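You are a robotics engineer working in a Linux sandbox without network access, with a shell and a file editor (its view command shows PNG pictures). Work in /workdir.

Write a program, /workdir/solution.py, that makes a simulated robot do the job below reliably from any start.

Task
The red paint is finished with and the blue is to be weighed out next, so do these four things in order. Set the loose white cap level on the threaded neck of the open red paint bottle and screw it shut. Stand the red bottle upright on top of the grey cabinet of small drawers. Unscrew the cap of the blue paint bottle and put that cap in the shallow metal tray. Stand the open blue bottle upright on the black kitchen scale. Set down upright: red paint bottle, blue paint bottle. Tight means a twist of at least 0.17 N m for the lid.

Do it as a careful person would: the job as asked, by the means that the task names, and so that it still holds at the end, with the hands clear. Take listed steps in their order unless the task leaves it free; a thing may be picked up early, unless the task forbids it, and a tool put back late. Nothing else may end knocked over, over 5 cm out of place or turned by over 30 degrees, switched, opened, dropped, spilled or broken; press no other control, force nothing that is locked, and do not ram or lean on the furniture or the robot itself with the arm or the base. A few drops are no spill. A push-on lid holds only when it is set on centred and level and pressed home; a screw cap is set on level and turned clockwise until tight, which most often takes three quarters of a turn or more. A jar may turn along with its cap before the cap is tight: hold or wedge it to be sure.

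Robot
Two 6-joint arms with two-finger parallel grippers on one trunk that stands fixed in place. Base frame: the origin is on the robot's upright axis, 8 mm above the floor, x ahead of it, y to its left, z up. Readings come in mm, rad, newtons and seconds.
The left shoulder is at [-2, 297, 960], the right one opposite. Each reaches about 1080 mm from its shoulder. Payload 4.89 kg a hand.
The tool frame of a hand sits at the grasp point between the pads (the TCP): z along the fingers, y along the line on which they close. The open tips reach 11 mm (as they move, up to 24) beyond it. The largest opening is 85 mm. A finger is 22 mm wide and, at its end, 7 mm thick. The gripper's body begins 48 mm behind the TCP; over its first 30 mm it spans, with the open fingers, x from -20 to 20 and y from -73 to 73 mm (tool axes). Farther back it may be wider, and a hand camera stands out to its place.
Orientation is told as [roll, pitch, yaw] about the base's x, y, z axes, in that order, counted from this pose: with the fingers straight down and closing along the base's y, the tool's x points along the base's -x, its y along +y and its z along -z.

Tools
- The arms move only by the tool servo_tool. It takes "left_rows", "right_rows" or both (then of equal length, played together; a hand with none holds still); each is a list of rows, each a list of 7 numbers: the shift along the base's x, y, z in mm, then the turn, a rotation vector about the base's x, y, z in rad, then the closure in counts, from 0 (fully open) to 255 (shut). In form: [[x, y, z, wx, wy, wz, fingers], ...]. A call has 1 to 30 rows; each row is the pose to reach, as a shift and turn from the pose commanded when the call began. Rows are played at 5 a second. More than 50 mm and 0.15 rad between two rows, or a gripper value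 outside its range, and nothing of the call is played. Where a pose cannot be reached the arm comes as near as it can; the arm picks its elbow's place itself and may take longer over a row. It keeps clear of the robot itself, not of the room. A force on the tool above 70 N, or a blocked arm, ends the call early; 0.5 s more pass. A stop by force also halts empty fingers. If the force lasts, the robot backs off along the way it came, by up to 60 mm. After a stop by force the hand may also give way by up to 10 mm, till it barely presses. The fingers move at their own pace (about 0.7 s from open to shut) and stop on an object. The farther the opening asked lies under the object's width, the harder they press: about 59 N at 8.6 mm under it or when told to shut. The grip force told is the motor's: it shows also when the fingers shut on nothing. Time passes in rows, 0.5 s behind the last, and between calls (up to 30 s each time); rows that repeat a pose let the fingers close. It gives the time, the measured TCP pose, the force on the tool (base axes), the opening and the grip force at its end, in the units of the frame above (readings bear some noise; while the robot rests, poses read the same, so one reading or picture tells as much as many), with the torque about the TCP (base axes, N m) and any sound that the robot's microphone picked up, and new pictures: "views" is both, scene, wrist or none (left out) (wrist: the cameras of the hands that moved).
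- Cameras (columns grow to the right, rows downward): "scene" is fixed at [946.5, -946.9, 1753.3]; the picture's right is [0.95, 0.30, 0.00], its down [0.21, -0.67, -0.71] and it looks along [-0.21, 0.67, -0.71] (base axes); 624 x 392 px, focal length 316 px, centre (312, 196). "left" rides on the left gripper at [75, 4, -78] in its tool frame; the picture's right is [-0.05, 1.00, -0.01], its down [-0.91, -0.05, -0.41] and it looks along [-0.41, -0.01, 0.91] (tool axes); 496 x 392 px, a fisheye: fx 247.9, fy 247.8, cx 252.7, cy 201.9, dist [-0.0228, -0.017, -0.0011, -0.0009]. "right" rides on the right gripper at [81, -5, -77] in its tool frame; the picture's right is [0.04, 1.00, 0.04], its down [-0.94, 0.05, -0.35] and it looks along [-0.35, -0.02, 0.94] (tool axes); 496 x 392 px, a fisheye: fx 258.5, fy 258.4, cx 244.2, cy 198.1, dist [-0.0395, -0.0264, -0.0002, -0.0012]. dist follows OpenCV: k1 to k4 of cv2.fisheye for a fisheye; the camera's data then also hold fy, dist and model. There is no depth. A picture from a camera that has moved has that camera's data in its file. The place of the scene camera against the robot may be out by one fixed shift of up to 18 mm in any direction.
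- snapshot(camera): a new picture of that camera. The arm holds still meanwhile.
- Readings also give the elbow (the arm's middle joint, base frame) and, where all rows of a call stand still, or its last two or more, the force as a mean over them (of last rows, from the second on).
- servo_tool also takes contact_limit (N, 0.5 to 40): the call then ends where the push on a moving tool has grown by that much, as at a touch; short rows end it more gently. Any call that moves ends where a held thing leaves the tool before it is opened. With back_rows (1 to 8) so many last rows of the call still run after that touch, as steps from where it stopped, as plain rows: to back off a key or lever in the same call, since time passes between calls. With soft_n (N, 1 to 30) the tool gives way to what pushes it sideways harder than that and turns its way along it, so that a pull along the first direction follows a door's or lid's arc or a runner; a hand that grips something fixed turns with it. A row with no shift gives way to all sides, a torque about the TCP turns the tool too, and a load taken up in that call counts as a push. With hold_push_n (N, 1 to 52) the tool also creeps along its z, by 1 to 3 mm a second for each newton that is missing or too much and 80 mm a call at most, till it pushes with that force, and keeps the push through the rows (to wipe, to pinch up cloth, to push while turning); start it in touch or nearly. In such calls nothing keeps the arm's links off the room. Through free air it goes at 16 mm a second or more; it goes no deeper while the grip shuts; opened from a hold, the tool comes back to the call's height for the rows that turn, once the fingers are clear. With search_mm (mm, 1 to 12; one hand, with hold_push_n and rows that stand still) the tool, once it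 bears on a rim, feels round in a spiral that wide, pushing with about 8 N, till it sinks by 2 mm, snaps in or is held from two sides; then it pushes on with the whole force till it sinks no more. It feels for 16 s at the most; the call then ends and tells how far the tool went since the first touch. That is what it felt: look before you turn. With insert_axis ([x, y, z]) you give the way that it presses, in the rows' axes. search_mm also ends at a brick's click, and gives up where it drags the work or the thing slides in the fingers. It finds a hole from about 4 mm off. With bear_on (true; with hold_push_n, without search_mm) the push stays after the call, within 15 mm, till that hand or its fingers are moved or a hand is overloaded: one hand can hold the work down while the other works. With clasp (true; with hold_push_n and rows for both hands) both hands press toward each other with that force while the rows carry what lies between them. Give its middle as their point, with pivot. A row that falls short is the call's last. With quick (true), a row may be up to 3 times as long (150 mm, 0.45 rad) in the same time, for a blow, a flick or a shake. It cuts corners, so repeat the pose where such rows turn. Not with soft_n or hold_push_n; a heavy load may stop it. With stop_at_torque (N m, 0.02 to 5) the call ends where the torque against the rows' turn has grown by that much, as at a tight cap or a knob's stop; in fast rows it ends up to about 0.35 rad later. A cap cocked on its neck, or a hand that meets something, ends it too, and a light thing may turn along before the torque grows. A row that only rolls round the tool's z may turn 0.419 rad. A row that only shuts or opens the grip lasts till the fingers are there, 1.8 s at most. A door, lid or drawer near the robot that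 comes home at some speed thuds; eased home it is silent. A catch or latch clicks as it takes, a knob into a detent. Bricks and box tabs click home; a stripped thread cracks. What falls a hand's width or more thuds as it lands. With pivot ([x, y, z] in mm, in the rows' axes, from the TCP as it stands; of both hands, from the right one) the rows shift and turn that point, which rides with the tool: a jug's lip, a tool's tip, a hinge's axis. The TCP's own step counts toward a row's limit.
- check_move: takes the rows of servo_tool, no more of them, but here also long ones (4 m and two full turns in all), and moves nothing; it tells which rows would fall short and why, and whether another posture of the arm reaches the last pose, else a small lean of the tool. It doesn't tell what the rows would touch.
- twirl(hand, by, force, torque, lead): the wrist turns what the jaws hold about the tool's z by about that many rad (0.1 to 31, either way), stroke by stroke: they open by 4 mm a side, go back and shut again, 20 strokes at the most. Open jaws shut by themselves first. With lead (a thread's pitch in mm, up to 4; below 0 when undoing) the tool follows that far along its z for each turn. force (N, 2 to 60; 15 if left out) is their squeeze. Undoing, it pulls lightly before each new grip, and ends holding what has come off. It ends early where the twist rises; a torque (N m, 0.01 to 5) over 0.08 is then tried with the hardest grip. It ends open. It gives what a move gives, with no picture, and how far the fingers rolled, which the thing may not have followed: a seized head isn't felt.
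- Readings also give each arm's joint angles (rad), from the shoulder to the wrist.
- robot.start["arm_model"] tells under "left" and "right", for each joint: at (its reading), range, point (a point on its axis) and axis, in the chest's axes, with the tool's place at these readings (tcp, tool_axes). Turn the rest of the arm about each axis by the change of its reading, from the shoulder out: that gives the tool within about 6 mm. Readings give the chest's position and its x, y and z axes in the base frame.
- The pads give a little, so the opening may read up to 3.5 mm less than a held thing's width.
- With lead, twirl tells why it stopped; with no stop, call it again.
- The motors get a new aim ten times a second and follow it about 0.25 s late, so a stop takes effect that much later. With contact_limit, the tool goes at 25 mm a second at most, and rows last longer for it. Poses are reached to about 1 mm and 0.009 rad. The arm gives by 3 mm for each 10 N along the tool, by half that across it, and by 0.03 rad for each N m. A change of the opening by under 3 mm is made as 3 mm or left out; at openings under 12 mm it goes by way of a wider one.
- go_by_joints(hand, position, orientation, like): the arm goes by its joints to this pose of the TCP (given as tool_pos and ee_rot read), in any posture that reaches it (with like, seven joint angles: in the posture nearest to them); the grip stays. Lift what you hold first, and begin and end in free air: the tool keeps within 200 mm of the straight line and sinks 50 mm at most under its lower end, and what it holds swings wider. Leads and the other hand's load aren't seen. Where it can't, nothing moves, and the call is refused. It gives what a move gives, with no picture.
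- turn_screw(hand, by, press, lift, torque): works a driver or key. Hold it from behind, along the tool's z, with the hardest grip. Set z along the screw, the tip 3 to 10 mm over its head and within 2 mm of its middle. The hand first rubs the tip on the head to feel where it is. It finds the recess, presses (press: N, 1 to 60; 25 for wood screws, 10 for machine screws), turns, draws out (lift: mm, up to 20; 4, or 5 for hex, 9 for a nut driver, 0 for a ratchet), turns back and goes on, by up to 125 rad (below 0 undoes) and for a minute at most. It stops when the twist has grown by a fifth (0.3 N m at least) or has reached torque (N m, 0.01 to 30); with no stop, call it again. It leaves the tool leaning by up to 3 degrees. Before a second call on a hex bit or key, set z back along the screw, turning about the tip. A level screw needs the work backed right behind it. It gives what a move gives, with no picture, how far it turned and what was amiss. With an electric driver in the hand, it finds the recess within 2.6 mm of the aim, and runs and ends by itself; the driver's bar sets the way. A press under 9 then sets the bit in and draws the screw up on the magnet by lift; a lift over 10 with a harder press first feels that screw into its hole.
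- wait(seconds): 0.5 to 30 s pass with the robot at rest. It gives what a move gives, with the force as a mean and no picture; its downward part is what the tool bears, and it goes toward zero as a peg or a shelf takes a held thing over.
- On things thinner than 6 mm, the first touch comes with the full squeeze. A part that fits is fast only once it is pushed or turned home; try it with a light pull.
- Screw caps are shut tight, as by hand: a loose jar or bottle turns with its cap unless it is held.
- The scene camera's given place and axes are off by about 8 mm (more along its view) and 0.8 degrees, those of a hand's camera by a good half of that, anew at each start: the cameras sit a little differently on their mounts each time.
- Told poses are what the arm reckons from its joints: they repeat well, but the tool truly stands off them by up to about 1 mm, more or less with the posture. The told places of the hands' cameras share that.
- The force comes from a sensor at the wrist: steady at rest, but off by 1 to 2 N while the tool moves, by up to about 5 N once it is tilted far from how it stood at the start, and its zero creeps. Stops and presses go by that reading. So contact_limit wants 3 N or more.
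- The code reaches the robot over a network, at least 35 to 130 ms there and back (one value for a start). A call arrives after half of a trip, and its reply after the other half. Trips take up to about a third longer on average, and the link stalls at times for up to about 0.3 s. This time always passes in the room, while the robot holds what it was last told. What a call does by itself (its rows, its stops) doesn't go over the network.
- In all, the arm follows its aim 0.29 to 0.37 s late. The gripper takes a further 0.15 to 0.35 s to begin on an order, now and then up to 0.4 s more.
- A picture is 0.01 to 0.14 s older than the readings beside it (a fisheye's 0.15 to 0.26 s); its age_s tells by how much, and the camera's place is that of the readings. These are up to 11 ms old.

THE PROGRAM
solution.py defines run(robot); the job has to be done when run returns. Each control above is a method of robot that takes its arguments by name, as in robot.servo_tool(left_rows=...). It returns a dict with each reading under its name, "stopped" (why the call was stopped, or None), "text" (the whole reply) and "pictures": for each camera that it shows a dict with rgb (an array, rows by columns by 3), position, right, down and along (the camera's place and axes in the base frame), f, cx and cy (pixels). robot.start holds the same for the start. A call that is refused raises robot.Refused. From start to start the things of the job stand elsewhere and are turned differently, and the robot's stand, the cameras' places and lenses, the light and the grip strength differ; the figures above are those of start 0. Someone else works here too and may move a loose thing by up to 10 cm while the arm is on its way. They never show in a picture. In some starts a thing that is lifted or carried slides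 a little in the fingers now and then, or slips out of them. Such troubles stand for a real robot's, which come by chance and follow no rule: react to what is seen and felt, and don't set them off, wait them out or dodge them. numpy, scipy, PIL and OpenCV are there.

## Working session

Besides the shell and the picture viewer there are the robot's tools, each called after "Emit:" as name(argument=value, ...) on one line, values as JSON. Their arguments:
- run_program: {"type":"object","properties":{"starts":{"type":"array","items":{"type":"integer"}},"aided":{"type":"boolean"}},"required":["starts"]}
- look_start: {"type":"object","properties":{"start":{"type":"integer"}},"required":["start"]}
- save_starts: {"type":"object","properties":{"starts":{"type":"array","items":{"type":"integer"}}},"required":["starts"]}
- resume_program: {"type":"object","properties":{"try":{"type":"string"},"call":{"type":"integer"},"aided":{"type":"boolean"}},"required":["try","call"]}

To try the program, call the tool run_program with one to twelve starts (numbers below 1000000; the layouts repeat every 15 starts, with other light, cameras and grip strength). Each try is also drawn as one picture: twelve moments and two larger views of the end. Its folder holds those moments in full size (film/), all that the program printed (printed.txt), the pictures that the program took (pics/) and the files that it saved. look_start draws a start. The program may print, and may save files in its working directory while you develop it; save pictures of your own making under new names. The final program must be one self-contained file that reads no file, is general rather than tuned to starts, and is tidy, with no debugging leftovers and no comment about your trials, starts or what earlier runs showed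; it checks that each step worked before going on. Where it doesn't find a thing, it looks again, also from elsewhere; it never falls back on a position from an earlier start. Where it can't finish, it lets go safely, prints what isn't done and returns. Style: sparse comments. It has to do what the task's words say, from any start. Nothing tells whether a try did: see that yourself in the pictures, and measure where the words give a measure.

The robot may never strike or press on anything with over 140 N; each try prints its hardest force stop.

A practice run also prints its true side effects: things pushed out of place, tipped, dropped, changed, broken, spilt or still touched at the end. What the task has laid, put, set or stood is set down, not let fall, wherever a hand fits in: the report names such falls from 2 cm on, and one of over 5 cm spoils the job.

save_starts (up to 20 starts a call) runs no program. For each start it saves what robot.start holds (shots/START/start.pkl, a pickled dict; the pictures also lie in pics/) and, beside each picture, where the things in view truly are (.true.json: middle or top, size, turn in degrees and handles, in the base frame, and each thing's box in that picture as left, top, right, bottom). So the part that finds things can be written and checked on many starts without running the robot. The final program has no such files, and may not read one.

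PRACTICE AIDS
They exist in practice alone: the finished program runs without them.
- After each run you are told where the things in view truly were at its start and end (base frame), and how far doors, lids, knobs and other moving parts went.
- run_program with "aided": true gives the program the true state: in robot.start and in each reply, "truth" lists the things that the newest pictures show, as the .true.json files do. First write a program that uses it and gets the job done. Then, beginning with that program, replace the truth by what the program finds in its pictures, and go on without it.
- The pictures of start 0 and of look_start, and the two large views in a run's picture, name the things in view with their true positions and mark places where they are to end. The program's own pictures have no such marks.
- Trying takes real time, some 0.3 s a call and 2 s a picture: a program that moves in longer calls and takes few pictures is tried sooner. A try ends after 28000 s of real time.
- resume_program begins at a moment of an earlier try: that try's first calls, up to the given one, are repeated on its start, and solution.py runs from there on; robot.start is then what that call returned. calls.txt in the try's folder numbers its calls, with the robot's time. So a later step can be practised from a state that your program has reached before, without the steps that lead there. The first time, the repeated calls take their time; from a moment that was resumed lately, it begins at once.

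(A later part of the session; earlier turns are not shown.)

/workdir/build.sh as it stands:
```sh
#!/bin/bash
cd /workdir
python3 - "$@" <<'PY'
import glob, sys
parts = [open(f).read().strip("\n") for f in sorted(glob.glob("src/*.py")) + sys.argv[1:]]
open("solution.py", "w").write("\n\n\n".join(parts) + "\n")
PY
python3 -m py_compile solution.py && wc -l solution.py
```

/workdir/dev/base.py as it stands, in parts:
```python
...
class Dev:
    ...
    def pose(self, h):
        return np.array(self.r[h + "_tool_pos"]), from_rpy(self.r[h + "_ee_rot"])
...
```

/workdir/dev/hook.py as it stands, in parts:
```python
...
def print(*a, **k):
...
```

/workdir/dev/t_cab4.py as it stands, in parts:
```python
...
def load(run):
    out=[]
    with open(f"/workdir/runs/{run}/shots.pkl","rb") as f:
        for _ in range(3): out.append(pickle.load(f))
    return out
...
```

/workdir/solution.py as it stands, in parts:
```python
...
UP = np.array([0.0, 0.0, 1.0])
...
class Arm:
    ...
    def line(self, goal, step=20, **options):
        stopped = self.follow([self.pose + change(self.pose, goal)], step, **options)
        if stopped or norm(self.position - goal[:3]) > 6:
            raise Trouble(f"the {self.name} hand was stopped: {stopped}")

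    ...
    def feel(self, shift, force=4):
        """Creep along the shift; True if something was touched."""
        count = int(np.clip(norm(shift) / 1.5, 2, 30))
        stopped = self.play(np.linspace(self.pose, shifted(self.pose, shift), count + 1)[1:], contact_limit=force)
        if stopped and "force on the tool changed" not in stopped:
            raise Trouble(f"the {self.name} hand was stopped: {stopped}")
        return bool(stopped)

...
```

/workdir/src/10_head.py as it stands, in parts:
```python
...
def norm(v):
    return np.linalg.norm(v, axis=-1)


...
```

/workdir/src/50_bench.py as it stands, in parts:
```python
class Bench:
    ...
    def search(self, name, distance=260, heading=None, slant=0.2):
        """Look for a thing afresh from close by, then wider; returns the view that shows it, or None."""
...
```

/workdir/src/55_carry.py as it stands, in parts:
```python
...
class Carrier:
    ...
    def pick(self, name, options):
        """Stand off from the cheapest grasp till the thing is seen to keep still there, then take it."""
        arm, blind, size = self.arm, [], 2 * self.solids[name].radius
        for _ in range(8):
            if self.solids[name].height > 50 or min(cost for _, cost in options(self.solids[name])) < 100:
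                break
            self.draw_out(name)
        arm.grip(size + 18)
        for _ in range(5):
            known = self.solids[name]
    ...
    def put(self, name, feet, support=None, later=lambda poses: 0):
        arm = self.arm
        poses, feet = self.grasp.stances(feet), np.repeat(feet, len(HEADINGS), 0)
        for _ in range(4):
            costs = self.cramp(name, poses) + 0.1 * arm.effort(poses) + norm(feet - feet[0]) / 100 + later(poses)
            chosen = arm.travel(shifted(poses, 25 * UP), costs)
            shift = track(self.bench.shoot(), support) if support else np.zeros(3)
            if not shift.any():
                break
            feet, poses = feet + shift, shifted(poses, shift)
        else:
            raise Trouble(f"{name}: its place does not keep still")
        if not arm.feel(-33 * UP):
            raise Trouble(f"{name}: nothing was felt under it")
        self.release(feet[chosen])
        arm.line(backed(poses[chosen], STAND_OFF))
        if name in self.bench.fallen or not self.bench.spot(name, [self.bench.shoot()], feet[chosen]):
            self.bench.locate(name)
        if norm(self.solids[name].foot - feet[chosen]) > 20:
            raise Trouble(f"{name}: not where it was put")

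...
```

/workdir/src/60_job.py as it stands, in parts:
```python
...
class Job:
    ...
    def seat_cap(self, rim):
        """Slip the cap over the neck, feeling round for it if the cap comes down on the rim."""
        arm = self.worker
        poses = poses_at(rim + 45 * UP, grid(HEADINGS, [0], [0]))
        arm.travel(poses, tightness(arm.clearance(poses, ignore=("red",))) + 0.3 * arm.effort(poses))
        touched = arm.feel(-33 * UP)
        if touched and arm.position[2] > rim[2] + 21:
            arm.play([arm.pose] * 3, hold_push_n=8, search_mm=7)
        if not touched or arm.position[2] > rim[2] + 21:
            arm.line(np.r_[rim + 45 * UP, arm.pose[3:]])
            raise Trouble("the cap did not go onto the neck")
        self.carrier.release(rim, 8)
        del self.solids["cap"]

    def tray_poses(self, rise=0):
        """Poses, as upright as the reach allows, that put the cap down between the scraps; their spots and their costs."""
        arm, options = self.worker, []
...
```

View /tmp/ends.png

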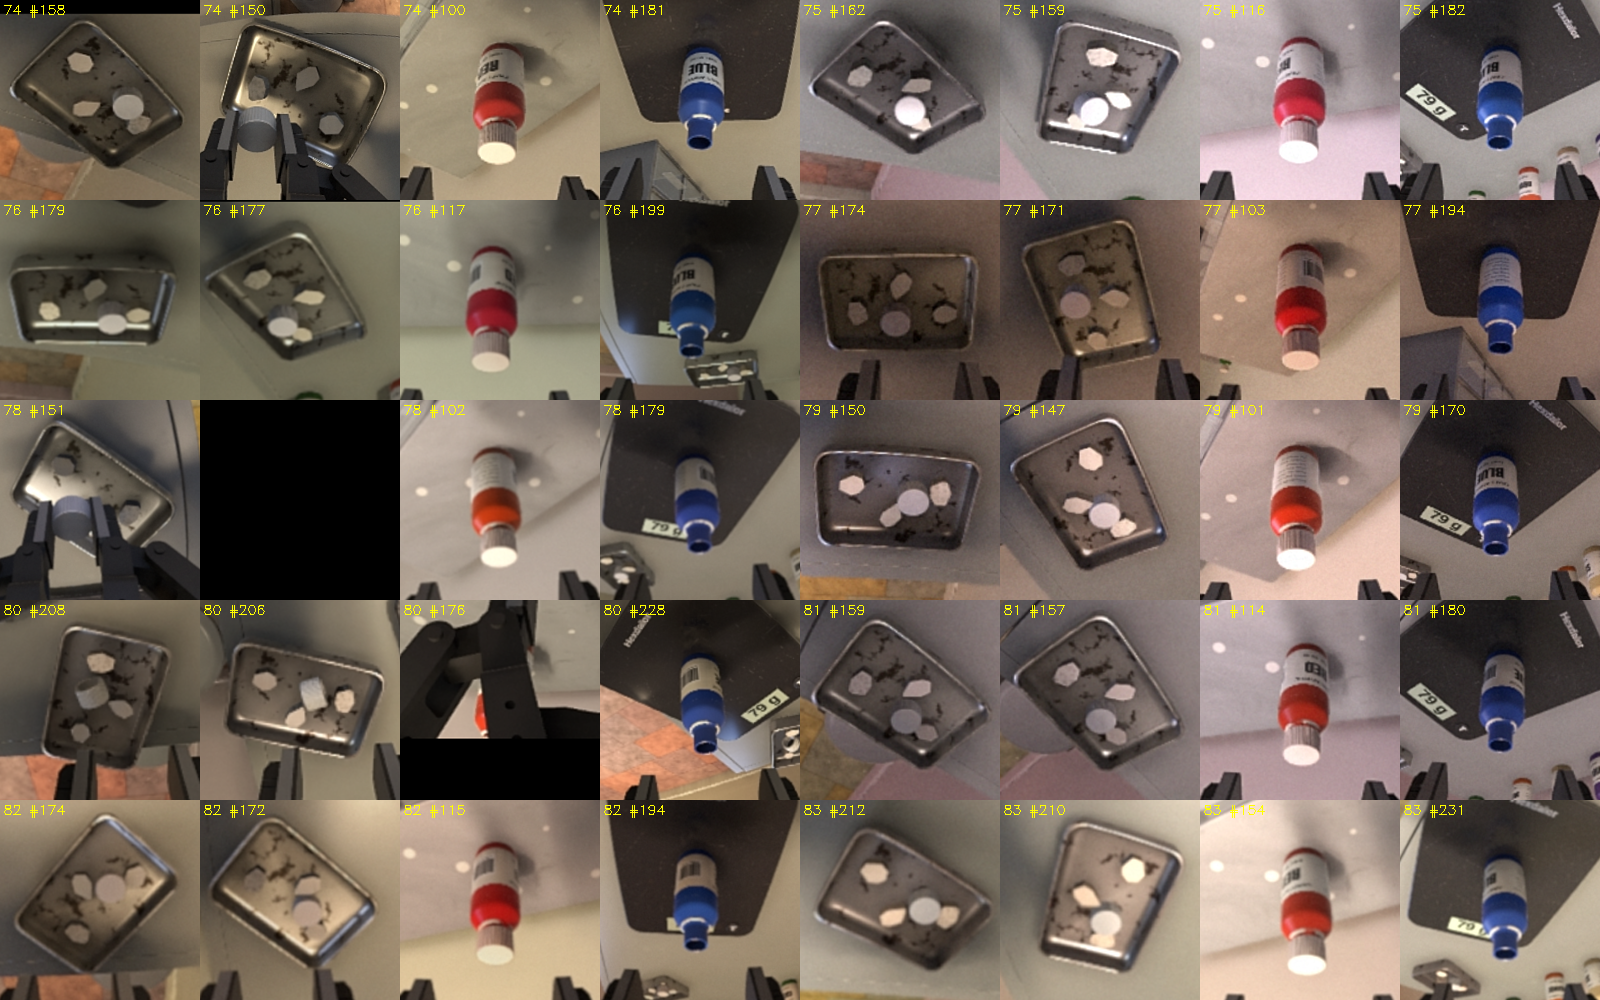

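```bash
cd /workdir && python3 - <<'E'
import json,glob,numpy as np
for f in sorted(glob.glob('runs/034_start83/pics/*_right.json'))[8:32]:
    c=json.load(open(f)); print(f[-14:-11], c['position'], end=' | ')
E
echo; sed -n 1,40p runs/034_start83/calls.txt | awk '{printf "%s:%s ", $1,$2}'; echo; cat dev/hook.py | head -70; cat dev/show.py
```

```text
033 [426.5, -132.3, 1015.4] | 037 [523.7, -304.2, 1095.3] | 040 [640.2, -329.4, 1059.9] | 048 [538.4, -102.7, 1005.4] | 056 [641.5, -329.3, 1059.4] | 060 [641.4, -329.4, 1059.4] | 066 [641.4, -329.4, 1059.4] | 076 [700.4, -313.2, 1004.6] | 085 [501.7, -73.3, 1242.3] | 087 [704.0, -321.2, 1243.1] | 089 [734.6, -638.4, 1203.6] | 092 [545.5, -275.9, 1100.0] | 094 [641.5, -330.4, 1058.9] | 101 [641.3, -328.6, 1059.2] | 106 [641.3, -328.6, 1059.2] | 112 [641.3, -328.6, 1059.2] | 115 [700.9, -311.3, 1005.9] | 141 [516.7, -254.6, 1094.3] | 144 [427.2, -233.9, 991.0] | 154 [562.1, -26.0, 1290.3] | 157 [895.5, -621.2, 1033.3] | 159 [915.5, -470.3, 1033.1] | 161 [674.5, -211.4, 1093.1] | 164 [500.6, -100.5, 991.1] | 
1:10.3 2:14.0 3:17.6 4:20.9 5:21.8 6:25.2 7:26.1 8:29.9 9:30.8 10:47.5 11:48.4 12:50.6 13:52.9 14:56.9 15:58.2 16:63.7 17:64.6 18:69.2 19:70.1 20:74.2 21:75.1 22:78.8 23:79.7 24:88.4 25:89.3 26:94.2 27:95.2 28:97.5 29:101.2 30:102.6 31:104.2 32:108.0 33:109.0 34:111.3 35:118.0 36:120.0 37:121.3 38:125.3 39:126.2 40:132.3 
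import traceback as _tb, time as _time, pickle as _pickle, builtins as _builtins
np.set_printoptions(precision=1, suppress=True, linewidth=200)
_call, _LOG = Rig.call, open("log.txt", "w")
TRUTH, SHOTS = {}, []


def print(*a, **k):
    a = [round(float(x), 2) if isinstance(x, (float, np.floating)) else x for x in a]
    if "file" not in k:
        _builtins.print("PRINT", *a, file=_LOG, flush=True)
        if not (str(a[0]).endswith(":") or ": " in str(a[0]) or a[0] == "Done."):
            return
    _builtins.print(*a, **k)


def _logged(self, tool, **arguments):
    where = [f.name for f in _tb.extract_stack()[:-1] if f.filename.endswith("solution.py")][2:]
    self.count = getattr(self, "count", 0) + 1
    try:
        reply = _call(self, tool, **arguments)
    except Trouble as t:
        print(self.count, tool, "REFUSED", t, file=_LOG, flush=True)
        raise
    hand = arguments.get("hand") or ("left" if "left_rows" in arguments else "right")
    r = self.reply
    a = lambda k: np.array(r[f"{hand}_{k}"])
    extra = {k: v for k, v in arguments.items() if not k.endswith("rows") and k not in ("like", "orientation", "position", "hand", "views", "contact_limit")}
    stop = (reply.get("stopped") or "")
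    stop = "touch" if "force on the tool changed" in stop else stop
    print(self.count, f"t{r['time']:.0f}", ">".join(w for w in where if w not in ("play", "follow", "_spot_logged", "spot")), hand[0], len(arguments.get(hand + "_rows", [])), extra or "",
          a("tool_pos").round().astype(int), "w", a("grip_width"), "gf", int(a("finger_force")), "STOP " + stop if stop else "", file=_LOG)
    text = " | ".join(l for l in reply["text"].split("\n") if l.strip() and not l.startswith(("left_", "right_", "chest", "time", "picture", "left joints allow", "right joints allow", "stopped in row")))
    if text:
        print("    TEXT", text[:400], file=_LOG)
    if not reply.get("stopped") and tool == "servo_tool" and "hold_push_n" not in arguments:
        arm = self.arms[hand]
        goal = arm.aim + arguments[hand + "_rows"][-1][:3]
        if norm(goal - a("tool_pos")) > 2.5:
            print("    SHORT", goal, np.round(a("joint angles"), 2).tolist(), a("ee_rot"), file=_LOG)
    if reply.get("pictures"):
        SHOTS.append(dict(n=self.count, where=where, reply={k: v for k, v in self.reply.items() if k != "arm_model"}, carried=self.carried,
                          solids={k: vars(s).copy() for k, s in self.solids.items()}, mount=_BENCH[0].mount.copy(), pose=self.arms["right"].pose.copy()))
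        with open(f"shots{len(SHOTS) // 45 or ''}.pkl", "ab") as f:
            _pickle.dump(SHOTS[-1] if len(SHOTS) > 1 else dict(SHOTS[-1], start=self.robot.start), f)
    for t in reply.get("truth", []):
        if t["name"] in ("red paint bottle", "blue paint bottle", "lid", "scrap tray", "kitchen scale"):
            c = np.array(t["centre"], float)
            near = norm(c - r["right_tool_pos"]) < 70 and self.carried and t["name"][:3] == {"cap": "lid"}.get(self.carried, self.carried)[:3]
            if t["name"] == "lid" and not near and t["tilt"] < 3 and abs(c[2] - 893) < 20:
                continue
            if near:
                w = self.arms["right"]
                v = ((c - w.position) @ w.axes).round()
                key, state = "held " + t["name"], (v, t["tilt"])
            else:
                key, state = t["name"] + (str(int(c[2] > 1000)) if t["name"] == "lid" else ""), (c, t["tilt"])
            old = TRUTH.get(key)
            if old is None or norm(old[0] - state[0]) > 2.5 or abs(old[1] - state[1]) > 2:
                TRUTH[key] = state
                print("    truth", key, state[0], "tilt", state[1], "JUMP %d" % norm(old[0] - state[0]) if old and not near and norm(old[0] - state[0]) > 12 and norm(c - r["right_tool_pos"]) > 60 else "", file=_LOG)
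    _LOG.flush()
    return reply


Rig.call = _logged
_spot, _init, _BENCH = Bench.spot, Bench.__init__, []


def _init_logged(self, rig):
    _init(self, rig)
import sys
from data import *
# show.py run cols scale n1 n2 ...
sh=shots_of(sys.argv[1]); ns=[int(x) for x in sys.argv[4:]]
mont([next(iter(s["reply"]["pictures"].values()))["rgb"] for n in ns for s in sh if s["n"]==n],"/workdir/tmp/m.png",int(sys.argv[2]),float(sys.argv[3]))
```

View /workdir/runs/034_start83/film.png

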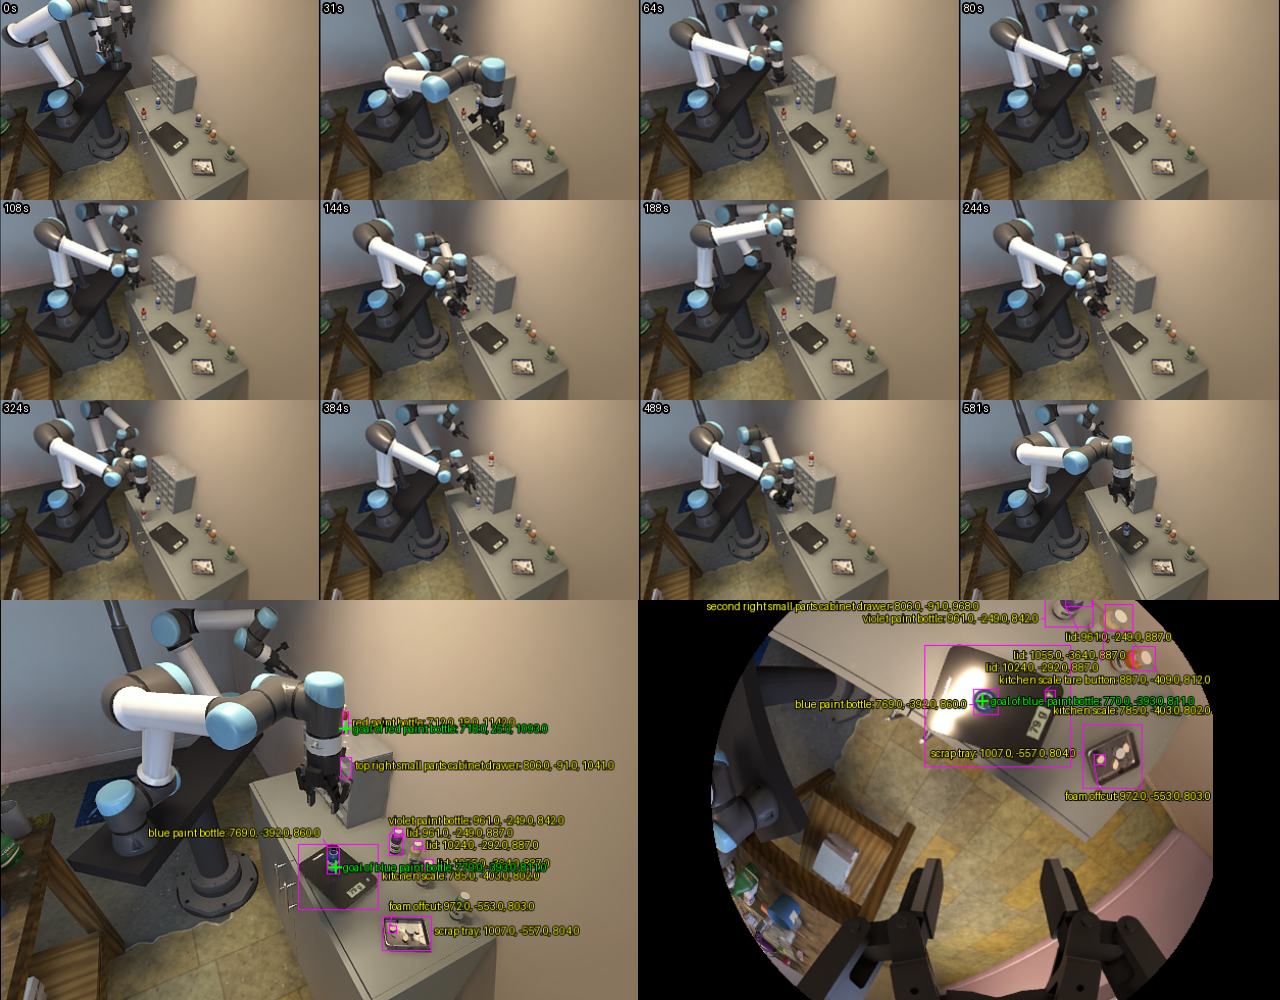

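```bash
cd /workdir && ./build.sh dev/hook.py
```

```text
1788 solution.py
```

Emit:
run_program(starts=[83], aided=true)

```text
start 83: the program ran to its end; ended at 454 s after 146 calls; force stops 0; side effects: none; picture: runs/035_start83/film.png
truly, at the start (base frame, mm): red paint bottle middle [580.0, -272.0, 842.0], turned -49.0 degrees; small parts cabinet top top [718.0, 25.0, 1093.0], turned -51.0 degrees; blue paint bottle middle [652.0, -138.0, 842.0], turned -11.0 degrees; scrap tray middle [1006.0, -557.0, 804.0], turned 12.0 degrees; kitchen scale pan top [770.0, -393.0, 811.0], turned 54.0 degrees; top left small parts cabinet drawer middle [623.0, 135.0, 1041.0], slid to 0.0 (shut 0.0, open 125.0); model brick middle [655.0, 24.0, 1028.0], turned 137.0 degrees; top second small parts cabinet drawer middle [684.0, 60.0, 1041.0], slid to 0.0 (shut 0.0, open 125.0); second left small parts cabinet drawer middle [623.0, 135.0, 968.0], slid to -0.0 (shut 0.0, open 125.0); model brick middle [692.0, 43.0, 1028.0], turned 155.0 degrees; second second small parts cabinet drawer middle [684.0, 60.0, 968.0], slid to 0.0 (shut 0.0, open 125.0); top third small parts cabinet drawer middle [745.0, -16.0, 1041.0], slid to 0.0 (shut 0.0, open 125.0)
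truly, at the end (base frame, mm): red paint bottle middle [712.0, 17.0, 1142.0], turned -26.0 degrees; small parts cabinet top top [718.0, 25.0, 1093.0], turned -51.0 degrees; blue paint bottle middle [770.0, -393.0, 860.0], turned -41.0 degrees; scrap tray middle [1005.0, -555.0, 804.0], turned 15.0 degrees; kitchen scale pan top [770.0, -393.0, 811.0], turned 54.0 degrees; kitchen scale middle [785.0, -403.0, 802.0], turned 54.0 degrees; kitchen scale tare button middle [887.0, -409.0, 812.0], slid to -0.0 (shut 0.0, open 2.0); top left small parts cabinet drawer middle [623.0, 135.0, 1041.0], slid to 0.0 (shut 0.0, open 125.0); top right small parts cabinet drawer middle [806.0, -91.0, 1041.0], slid to 0.0 (shut 0.0, open 125.0); lid middle [961.0, -249.0, 887.0], turned 6.0 degrees; lid middle [1055.0, -364.0, 887.0], turned -102.0 degrees; foam offcut middle [971.0, -553.0, 803.0], turned 12.0 degrees; lid middle [1024.0, -292.0, 887.0], turned -1.0 degrees; second left small parts cabinet drawer middle [623.0, 135.0, 968.0], slid to -0.0 (shut 0.0, open 125.0); second right small parts cabinet drawer middle [806.0, -91.0, 968.0], slid to 0.0 (shut 0.0, open 125.0); violet paint bottle middle [961.0, -249.0, 842.0], turned 6.0 degrees
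truly, parts that move: top left small parts cabinet drawer slides from 0 (shut) to 125 (open) mm: 0 at the start, 0 to 0 on the way, 0 at the end; top second small parts cabinet drawer slides from 0 (shut) to 125 (open) mm: 0 at the start, 0 to 0 on the way, 0 at the end; second left small parts cabinet drawer slides from 0 (shut) to 125 (open) mm: -0 at the start, -0 to -0 on the way, -0 at the end; second second small parts cabinet drawer slides from 0 (shut) to 125 (open) mm: 0 at the start, 0 to 0 on the way, 0 at the end; top third small parts cabinet drawer slides from 0 (shut) to 125 (open) mm: 0 at the start, 0 to 0 on the way, 0 at the end; third left small parts cabinet drawer slides from 0 (shut) to 125 (open) mm: 0 at the start, 0 to 0 on the way, 0 at the end; bottom left small parts cabinet drawer slides from 0 (shut) to 125 (open) mm: 0 at the start, 0 to 0 on the way, 0 at the end; third second small parts cabinet drawer slides from 0 (shut) to 125 (open) mm: 0 at the start, 0 to 0 on the way, 0 at the end
Done.
```

```bash
cd /workdir && ./build.sh && cmp solution.py solution_v1.py; ./lg 035_start83 44 64 220; echo ...; ./lg 035_start83 92 99 220
```

```text
1705 solution.py
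44 t142 cap_red>hold>reach_in>feel l 30  [ 581 -272  852] w 70.4 gf 0 
45 t143 cap_red>hold>grip l 1  [ 581 -272  852] w 33.7 gf 51 
46 t145 cap_red>hold>watch>travel r 1  [ 580 -273  983] w 23.1 gf 25 
47 t146 cap_red>hold>watch>shoot r 1  [ 580 -273  983] w 23.1 gf 25 
    spot red True [ 580.2 -271.3  793.5] 0.89
48 t149 cap_red>seat_cap>travel r 4  [ 580 -272  936] w 23.1 gf 25 
49 t154 cap_red>seat_cap>feel r 22  [ 580 -272  908] w 23.1 gf 25 STOP touch
50 t155 cap_red>seat_cap>release>grip r 1  [ 580 -272  908] w 32.3 gf 0 
51 t173 cap_red>twirl r 0 {'by': 12, 'force': 30, 'lead': 4.0, 'torque': 0.32} [ 580 -273  905] w 35.2 gf 0 STOP the twist at the wrist rose to the torque asked for
    TEXT fingers rolled: 3.997 | strokes: 3 | stopped: the twist at the wrist rose to the torque asked for
52 t175 cap_red>grip r 1  [ 580 -273  905] w 42.0 gf 0 
53 t177 cap_red>line r 5  [ 580 -273  935] w 42.0 gf 0 
54 t178 cap_red>touch_top>touch>grip r 1  [ 580 -273  935] w 0.0 gf 41 
55 t179 cap_red>touch_top>touch>travel r 3  [ 580 -271  935] w 0.0 gf 41 
56 t183 cap_red>touch_top>touch>feel r 21  [ 581 -272  918] w 0.0 gf 41 STOP touch
57 t184 cap_red>touch_top>touch>line r 3  [ 580 -272  934] w 0.0 gf 41 
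58 t186 cap_red>line r 5  [ 580 -272  973] w 0.0 gf 41 
59 t187 shelve_red>let_go>grip l 1  [ 581 -272  852] w 70.0 gf 0 
60 t189 shelve_red>let_go>line l 7  [ 520 -237  856] w 70.0 gf 0 
61 t193 shelve_red>let_go>travel l 14  [ 431  108 1030] w 70.0 gf 0 
62 t197 shelve_red>let_go>travel l 13  [ 390  439 1150] w 70.0 gf 0 
63 t199 shelve_red>stand_up>locate>search>look_at>travel r 10  [ 612 -287 1041] w 0.0 gf 41 
64 t200 shelve_red>stand_up>locate>search>look_at>shoot r 1  [ 612 -287 1041] w 0.0 gf 41 
    spot red True [ 580.  -271.9  793.5] 0.97
...
92 t281 uncap_blue>make_room>move_bottle>put>line r 9  [ 555 -159  958] w 54.3 gf 0 
93 t282 uncap_blue>make_room>move_bottle>put>shoot r 1  [ 555 -159  958] w 54.3 gf 0 
    spot blue True [ 596.9 -183.   793.5] 0.89
94 t287 uncap_blue>make_room>watch>travel r 16  [ 503 -254 1105] w 54.3 gf 0 
95 t291 uncap_blue>make_room>watch>travel r 15  [ 597 -183  983] w 54.3 gf 0 
96 t292 uncap_blue>make_room>watch>shoot r 1  [ 597 -183  983] w 54.3 gf 0 
    spot blue True [ 595.8 -181.9  793.5] 0.91
97 t298 uncap_blue>hold>travel l 25  [ 535 -148  856] w 70.0 gf 0 
98 t299 uncap_blue>hold>watch>travel r 1  [ 596 -183  983] w 54.3 gf 0 
99 t300 uncap_blue>hold>watch>shoot r 1  [ 596 -183  983] w 54.3 gf 0 
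    spot blue True [ 595.7 -181.8  793.5] 0.89
```

```bash
cd /workdir && ls runs/035_start83/pics | grep png | sed -n 10,18p | tr '\n' ' '; python3 - <<'E'
import cv2,numpy as np,glob
def t(run,n):
    im=cv2.imread(f'runs/{run}/pics/{n:03d}_right.png')
    c=cv2.resize(im[170:370,160:340],None,fx=2,fy=2,interpolation=cv2.INTER_CUBIC)
    cv2.putText(c,f'{run} {n}',(3,14),0,0.5,(0,255,255),1); return c
a=[t('034_start83',n) for n in (56,60,66,112)]
ns=sorted(int(f.split('/')[-1][:3]) for f in glob.glob('runs/035_start83/pics/*right.png'))
b=[t('035_start83',n) for n in ns if 50<n<70][:3]+[t('034_start83',76)]
cv2.imwrite('/tmp/m.png',np.vstack([np.hstack(a),np.hstack(b)]))
E
./lg 035_start83 26 43 200
```

```text
031_right.png 033_right.png 037_right.png 040_right.png 048_right.png 056_right.png 060_right.png 066_right.png 087_right.png 26 t92 cap_red>make_room>watch>travel r 19  [ 580 -272  983] w 0.0 gf 39 
27 t93 cap_red>make_room>watch>shoot r 1  [ 580 -272  983] w 0.0 gf 38 
    spot red True [ 580.3 -271.6  793.5] 0.93
28 t96 cap_red>touch_top>touch>travel r 5  [ 580 -271  935] w 0.0 gf 39 
29 t99 cap_red>touch_top>touch>feel r 21  [ 581 -271  915] w 0.0 gf 38 STOP touch
30 t101 cap_red>touch_top>touch>line r 3  [ 580 -271  930] w 0.0 gf 39 
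31 t102 cap_red>pick_cap>pick>grip r 1  [ 580 -271  930] w 42.0 gf 0 
32 t106 cap_red>pick_cap>pick>travel r 11  [457 -84 929] w 42.0 gf 0 
33 t107 cap_red>pick_cap>pick>shoot r 1  [457 -85 930] w 42.0 gf 0 
    spot cap True [456.8 -83.8 793.5] 0.77
34 t109 cap_red>pick_cap>pick>reach_in>line r 6  [457 -85 875] w 42.0 gf 0 
35 t116 cap_red>pick_cap>pick>reach_in>feel r 30  [457 -84 819] w 42.0 gf 0 
36 t118 cap_red>pick_cap>pick>grip r 1  [457 -84 819] w 23.1 gf 25 
37 t119 cap_red>pick_cap>pick>lift>line r 3  [457 -84 838] w 23.1 gf 25 
    truth held lid [ 0. -0. 19.] tilt 0 
38 t123 cap_red>watch>travel r 12  [ 580 -272  983] w 23.1 gf 25 
39 t124 cap_red>watch>shoot r 1  [ 580 -272  983] w 23.1 gf 25 
    spot red True [ 580.3 -272.1  793.5] 0.94
40 t130 cap_red>hold>travel l 22  [ 519 -238  856] w 70.4 gf 0 
41 t132 cap_red>hold>watch>travel r 1  [ 580 -273  983] w 23.1 gf 25 
42 t133 cap_red>hold>watch>shoot r 1  [ 580 -273  983] w 23.1 gf 25 
    spot red True [ 580.3 -271.9  793.5] 0.93
43 t135 cap_red>hold>reach_in>line l 3  [ 533 -245  855] w 70.4 gf 0 
```

View /tmp/m.png

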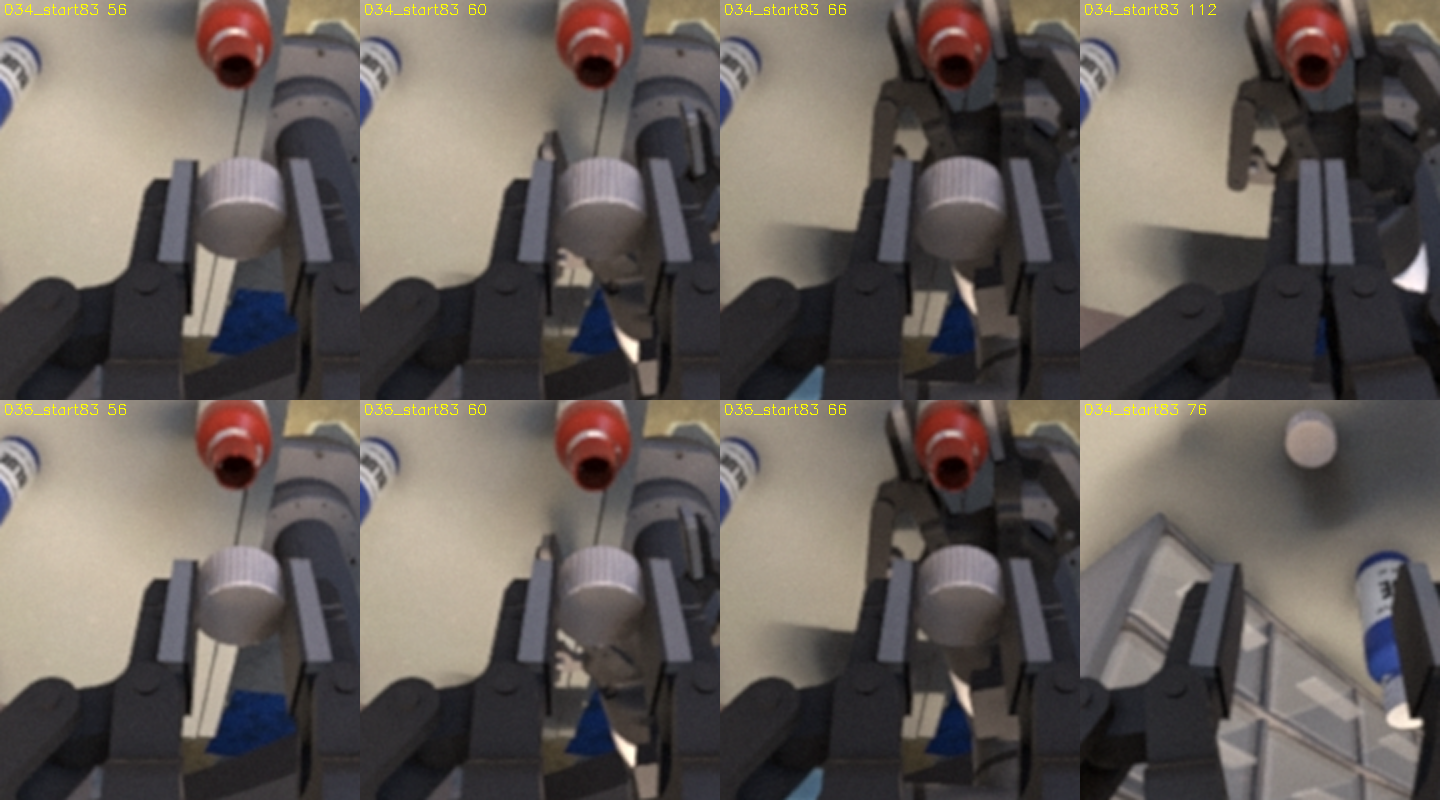

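```bash
cd /workdir && ls runs/*/log.txt | wc -l; grep -c search_mm runs/0[23]*/log.txt | grep -v ":0"; echo; python3 - <<'E'
import glob,re,numpy as np
for f in sorted(glob.glob('runs/0[123]*/log.txt')):
    if f[5:8] in('024','026','021','020','025'): continue
    prev='';ev=[]
    for l in open(f):
        m=re.match(r'\s+truth held (.*?) \[(.*?)\] tilt (\S+)',l)
        if m:
            v=np.array(m[2].split(),float)
            if m[1]=='lid':
                if 'cap_red' in prev or 'uncap_blue>lift' in prev or 'lay_in' in prev:
                    if np.linalg.norm(v-[0,0,18.5])>2.3 and np.linalg.norm(v)<40: ev.append((prev.split()[0],prev.split()[2][-30:],v.tolist(),m[3]))
        elif l[0].isdigit(): prev=l
    if ev: print(f[5:-8],ev[:4])
E
grep -h "seat_cap>feel" runs/02[7-9]*/log.txt runs/03*/log.txt | grep -vc touch
```

```text
67
runs/022_start22/log.txt:1
runs/022_start25/log.txt:1
runs/022_start26/log.txt:1
runs/022_start27/log.txt:1
runs/023_start30/log.txt:1
runs/023_start31/log.txt:1
runs/023_start35/log.txt:1
runs/024_start41/log.txt:1
runs/025_start43/log.txt:1
runs/026_start45/log.txt:1
runs/026_start48/log.txt:1
runs/027_start50/log.txt:1
runs/027_start53/log.txt:1
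runs/027_start54/log.txt:1
runs/027_start56/log.txt:1
runs/027_start57/log.txt:1
runs/027_start58/log.txt:1
runs/030_start52/log.txt:1
runs/030_start60/log.txt:1
runs/030_start61/log.txt:1
runs/030_start62/log.txt:1
runs/030_start63/log.txt:1
runs/031_start70/log.txt:1
runs/031_start71/log.txt:1
runs/031_start72/log.txt:1
runs/031_start73/log.txt:1

016_start2 [('108', 'cap_red>pick_cap>take>line', [-1.0, -0.0, 16.0], '0')]
022_start27 [('129', 'uncap_blue>lay_in_tray>travel', [3.0, 1.0, 19.0], '26')]
023_start32 [('148', 'uncap_blue>lay_in_tray>travel', [-2.0, -0.0, 16.0], '9')]
023_start33 [('113', 'uncap_blue>lay_in_tray>travel', [3.0, 1.0, 10.0], '18')]
027_start53 [('120', 'uncap_blue>lay_in_tray>travel', [1.0, 1.0, 15.0], '27')]
027_start56 [('125', 'uncap_blue>lay_in_tray>feel', [-1.0, 0.0, 15.0], '26')]
030_start59 [('118', 'uncap_blue>lay_in_tray>travel', [-0.0, 1.0, 14.0], '25')]
030_start62 [('121', 'uncap_blue>lay_in_tray>travel', [1.0, 0.0, 15.0], '8'), ('125', 'uncap_blue>lay_in_tray>travel', [0.0, -1.0, 16.0], '0'), ('129', 'uncap_blue>lay_in_tray>travel', [-0.0, -1.0, 14.0], '9')]
030_start66 [('120', 'uncap_blue>lay_in_tray>travel', [1.0, 3.0, 19.0], '26')]
031_start69 [('169', 'ap_blue>new>lay_in_tray>travel', [-1.0, 0.0, 16.0], '4'), ('170', 'ap_blue>new>lay_in_tray>travel', [-1.0, 1.0, 10.0], '52')]
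0
```

```bash
cd /workdir && for r in 034 035; do for n in 040 048 056; do cut -c1-42 runs/${r}_start83/pics/${n}_right.json; done; sed -n 26,37p runs/${r}_start83/calls.txt | awk '{printf "%s:%s ", $1,$2}'; echo; done; python3 - <<'E'
import glob,re,numpy as np
out=[]
for f in sorted(glob.glob('runs/0[23]*/log.txt')):
    rim=None;zs=[];xy=[]
    for l in open(f):
        m=re.search(r'\[\s*(-?\d+)\s+(-?\d+)\s+(-?\d+)\] w',l)
        if not m: continue
        p=np.array(m.groups(),float)
        if 'cap_red>touch_top>touch>feel' in l and rim is None: rim=p[2]-23.5
        if rim and ('seat_cap>feel' in l or 'search_mm' in l): zs.append(p[2]-rim); xy.append(p[:2])
    if zs: out.append((f[5:-8].replace('_start','/'),zs[:2],np.linalg.norm(xy[-1]-xy[0]).round(1).item()))
print(' '.join(f"{n}:{'>'.join('%.0f'%z for z in zs)}({d})" for n,zs,d in out))
E
```

```text
{"position": [640.2, -329.4, 1059.9], "rig
{"position": [538.4, -102.7, 1005.4], "rig
{"position": [641.5, -329.3, 1059.4], "rig
26:94.2 27:95.2 28:97.5 29:101.2 30:102.6 31:104.2 32:108.0 33:109.0 34:111.3 35:118.0 36:120.0 37:121.3 
{"position": [641.4, -328.9, 1059.6], "rig
{"position": [537.9, -103.4, 1006.2], "rig
{"position": [641.4, -328.7, 1059.2], "rig
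26:92.3 27:93.2 28:95.5 29:99.3 30:100.7 31:102.2 32:106.2 33:107.1 34:109.4 35:116.1 36:118.0 37:119.3 
020/5:18(0.0) 022/22:26>16(1.0) 022/23:16(0.0) 022/25:26>16(1.0) 022/26:26>16(1.4) 022/27:26>16(1.0) 022/28:18(0.0) 023/30:26>18(1.4) 023/31:26>16(2.2) 023/32:18(0.0) 023/33:16(0.0) 023/34:18(0.0) 023/35:26>16(2.2) 023/36:18(0.0) 023/39:16(0.0) 024/41:26>16(1.0) 024/44:16(0.0) 025/43:26>16(2.2) 026/45:26>16(1.0) 026/46:18(0.0) 026/47:14(0.0) 026/48:26>16(2.2) 027/49:16(0.0) 027/50:26>18(2.2) 027/51:16(0.0) 027/53:26>16(1.0) 027/54:26>16(1.0) 027/55:16(0.0) 027/56:26>16(1.0) 027/57:26>16(1.4) 027/58:26>16(1.0) 030/52:26>18(1.0) 030/59:18(0.0) 030/60:26>16(1.4) 030/61:26>16(1.0) 030/62:26>16(1.0) 030/63:26>16(1.0) 030/64:16(0.0) 030/65:16(0.0) 030/66:16(0.0) 030/67:16(0.0) 031/68:16(0.0) 031/69:16(0.0) 031/70:26>16(1.0) 031/71:26>16(1.4) 031/72:26>16(2.0) 031/73:26>16(1.4) 035/83:16(0.0)
```

```bash
cd /workdir && python3 - <<'E'
import glob,re,numpy as np
out=[]
for f in sorted(glob.glob('runs/0[23]*/log.txt')):
    last=None;d=[]
    for l in open(f):
        m=re.search(r'\[\s*(-?\d+)\s+(-?\d+)\s+(-?\d+)\] w',l)
        if not m: continue
        p=np.array(m.groups(),float)
        if 'move_bottle>put>feel' in l: d.append(int(last[2]-p[2]-25))
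        last=p
    if d: out.append(f"{f[5:-8].replace('_start','/')}:{','.join(map(str,d))}")
print(' '.join(out))
E
grep -h "truth held" runs/035_start83/log.txt
```

```text
020/5:0,-6,1,-9 022/22:0,-1,-1,0 022/23:-3,0,0 022/25:0,0,0 022/26:1,-1,0,-1 022/27:0,0,0,0 022/28:-1,-1,0,-1 023/30:0,0,-1 023/31:1,0,0,0 023/32:-3,-3,1 023/33:0,0,0 023/34:-3,0,0 023/35:1,-1,0,0 023/36:-1 023/39:0,0,-1,0 024/41:-1,-1 024/42:0 024/43:0 024/44:-1,0,-5 026/45:0,-1 026/46:-1,0,-1,-1 026/47:-9,0,0 026/48:-1,0,0 027/49:0,-1,0 027/50:0,0,0,1 027/51:-1,0,0 027/53:-4,0,-2 027/54:0,0,0,-1 027/55:0,0,0 027/56:-5,-1,0 027/57:0,-1,0,-1 027/58:0,0,-1,0 030/52:0,0,0,-6 030/59:0,0,-2 030/60:0,-5,-1 030/61:-1,-1,0,0 030/62:-4,0,0 030/63:-4,-1,0 030/64:0,-1,0 030/65:-1,0,0,0 030/66:0,1,-3 030/67:0,0,-1,-1 031/68:0,0,-1 031/69:0,-3,0,0 031/70:-1,1,0,-1 031/71:-1,-1,0 031/72:0,0,0,0 031/73:0,-1,0,0 035/83:-3,-1,-1
    truth held lid [ 0. -0. 19.] tilt 0 
    truth held red paint bottle [ 8.  0. 16.] tilt 0 
    truth held blue paint bottle [ 8.  1. 16.] tilt 0 
    truth held lid [-0. -1. 18.] tilt 18 
```

```bash
cd /workdir && python3 - <<'E'
import cv2,numpy as np,glob
fs=[f for f in sorted(glob.glob('runs/034_start80/pics/*right.png')) if 168<int(f.split('/')[-1][:3])<207]
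print([f.split('/')[-1][:3] for f in fs])
ims=[]
for f in fs[:12]:
    im=cv2.resize(cv2.imread(f),(372,294),interpolation=cv2.INTER_AREA); cv2.putText(im,f.split('/')[-1][:3],(3,14),0,0.5,(0,255,255),1); ims.append(im)
ims+=[0*ims[0]]*(12-len(ims))
cv2.imwrite('/tmp/m.png',np.vstack([np.hstack(ims[i:i+4]) for i in (0,4,8)]))
E
```

```text
['176', '178', '180', '183', '185', '187', '189', '191', '200', '206']
```

View /tmp/m.png

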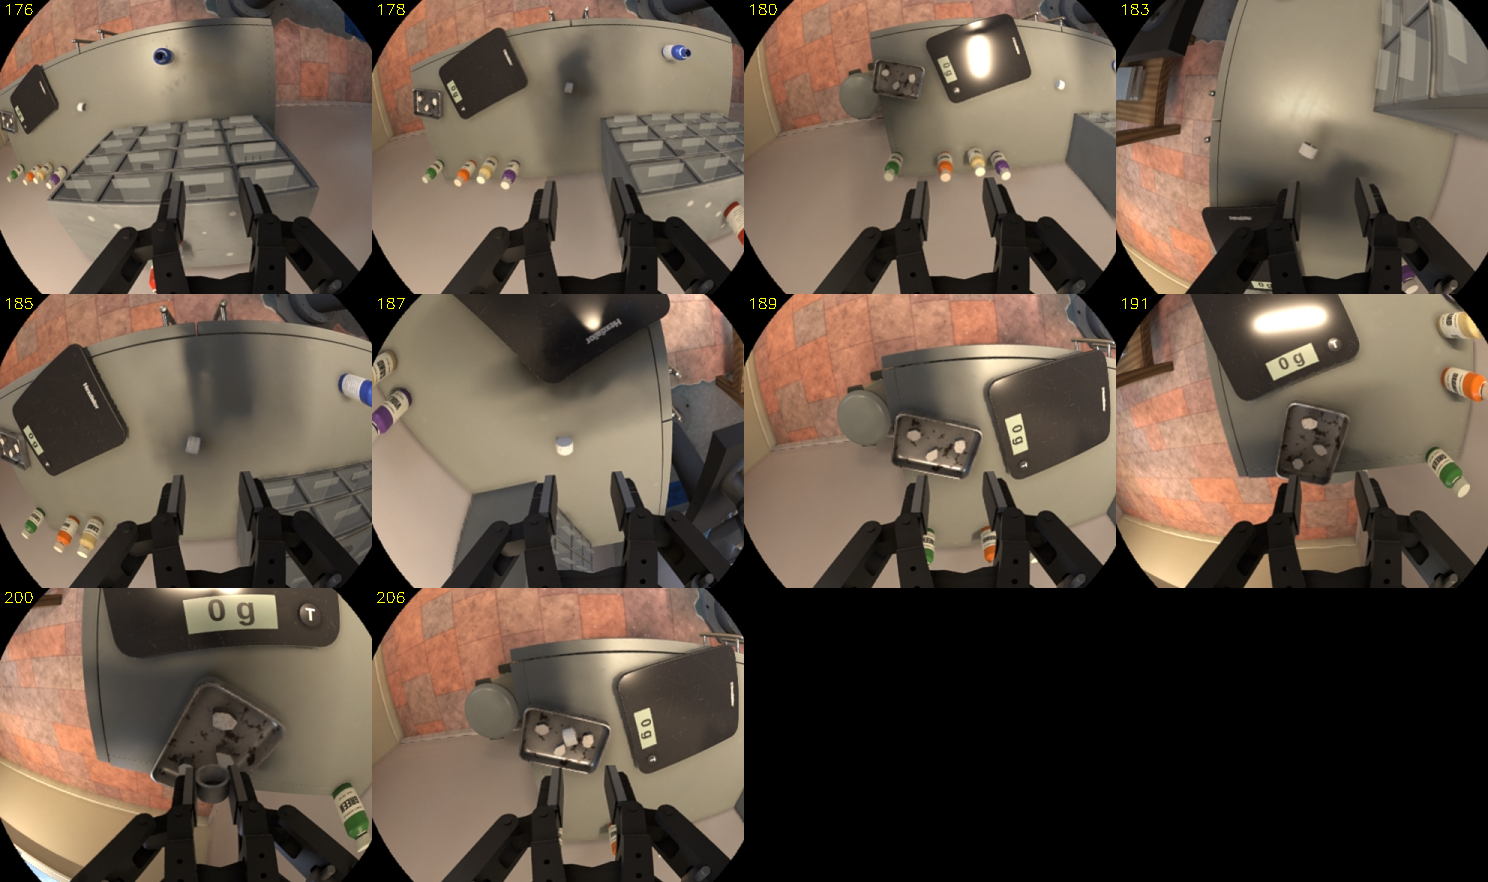

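```bash
cd /workdir && python3 - <<'E'
import sys; sys.path.insert(0,'dev'); from ed import *
sub('src/60_job.py', "touched = arm.feel(-33 * UP)\n        if touched and", "touched = arm.feel(-38 * UP)\n        if touched and")
sub('src/60_job.py', """        del self.solids["cap"]
""", """        del self.solids["cap"]
        seated = rim + 16.5 * UP
        arm.line(np.r_[np.clip(arm.pose[:3], seated - 2, seated + 2), arm.pose[3:]])
""")
sub('src/55_carry.py', "Stand off from the cheapest grasp till the thing is seen to keep still there, then take it.", "Stand off from the cheapest grasp, see that the thing is still there, and take it.")
sub('src/55_carry.py', "if not arm.feel(-33 * UP):", "if not arm.feel(-38 * UP):")
E
cat dev/shove.py; ./build.sh dev/hook.py dev/shove.py; diff <(head -1707 solution.py) solution_v1.py
```

```text
_SH = {}


def _shove(bench, name, tag):
    """Dev only: as if the thing had been elsewhere when last seen."""
    if not _SH:
        _SH.update(rng=np.random.default_rng(int(abs(bench.rig.robot.start["right_tool_pos"][0]) * 10)), done=set())
    if (name, tag) in _SH["done"]:
        return np.zeros(3)
    _SH["done"].add((name, tag))
    rng, s = _SH["rng"], bench.solids[name]
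    if rng.random() > 0.6:
        return np.zeros(3)
    for _ in range(300):
        d = rng.uniform(15, 100) * level(rng.uniform(0, 7))
        t = replace(s, foot=s.foot + d)
        pts = t.foot[None] if s.radius else t.at(grid(np.linspace(-1, 1, 7) * s.half[0], np.linspace(-1, 1, 7) * s.half[1], [0]))
        if bench.solids["counter"].outside(pts).max() < -s.radius - 10 and all(o.outside(pts).min() > s.radius + 25 for k, o in bench.solids.items() if k not in (name, "counter")) \
                and norm((t.foot - bench.arm.base)[:2]) < 1080:
            s.foot = t.foot
            s.yaw += rng.uniform(-0.3, 0.3) * (not s.radius)
            print(f"SHOVED: {name} {tag} {norm(d):.0f}")
            return d
    return np.zeros(3)


def _wrap(cls, method, what):
    old = getattr(cls, method)

    def new(self, *a, **k):
        name = what or a[0]
        if method == "move_bottle":
            if len(a) > 2:
                _shove(self.bench, "scale", method)
                a = (a[0], [a[2].at(PAN_AT)], a[2])
        else:
            _shove(self.bench, name, method)
        return old(self, *a, **k)
    setattr(cls, method, new)


for _c, _m, _w in ((Job, "make_room", None), (Job, "hold", None), (Carrier, "pick", None), (Job, "lay_in_tray", "tray"), (Carrier, "move_bottle", None)):
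    _wrap(_c, _m, _w)
1833 solution.py
1706,1707d1705
< 
< Traceback (most recent call last):
  File "<stdin>", line 2, in <module>
  File "/workdir/dev/ed.py", line 2, in sub
    f='/workdir/src/'+f; s=open(f).read(); assert s.count(a)>=1, (f,a); open(f,'w').write(s.replace(a,b) if n==0 else s.replace(a,b,n))
                           ~~~~^^^
FileNotFoundError: [Errno 2] No such file or directory: '/workdir/src/src/60_job.py'
```

```bash
cd /workdir && python3 - <<'E'
import sys; sys.path.insert(0,'dev'); from ed import *
sub('60_job.py', "touched = arm.feel(-33 * UP)\n        if touched and", "touched = arm.feel(-38 * UP)\n        if touched and")
sub('60_job.py', """        del self.solids["cap"]
""", """        del self.solids["cap"]
        seated = rim + 16.5 * UP
        arm.line(np.r_[np.clip(arm.pose[:3], seated - 2, seated + 2), arm.pose[3:]])
""")
sub('55_carry.py', "Stand off from the cheapest grasp till the thing is seen to keep still there, then take it.", "Stand off from the cheapest grasp, see that the thing is still there, and take it.")
sub('55_carry.py', "if not arm.feel(-33 * UP):", "if not arm.feel(-38 * UP):")
E
./build.sh; diff solution.py solution_v1.py; ./build.sh dev/hook.py dev/shove.py
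```

```text
1707 solution.py
1256c1256
<         """Stand off from the cheapest grasp, see that the thing is still there, and take it."""
---
>         """Stand off from the cheapest grasp till the thing is seen to keep still there, then take it."""
1312c1312
<         if not arm.feel(-38 * UP):
---
>         if not arm.feel(-33 * UP):
1522c1522
<         touched = arm.feel(-38 * UP)
---
>         touched = arm.feel(-33 * UP)
1530,1531d1529
<         seated = rim + 16.5 * UP
<         arm.line(np.r_[np.clip(arm.pose[:3], seated - 2, seated + 2), arm.pose[3:]])
1835 solution.py
```

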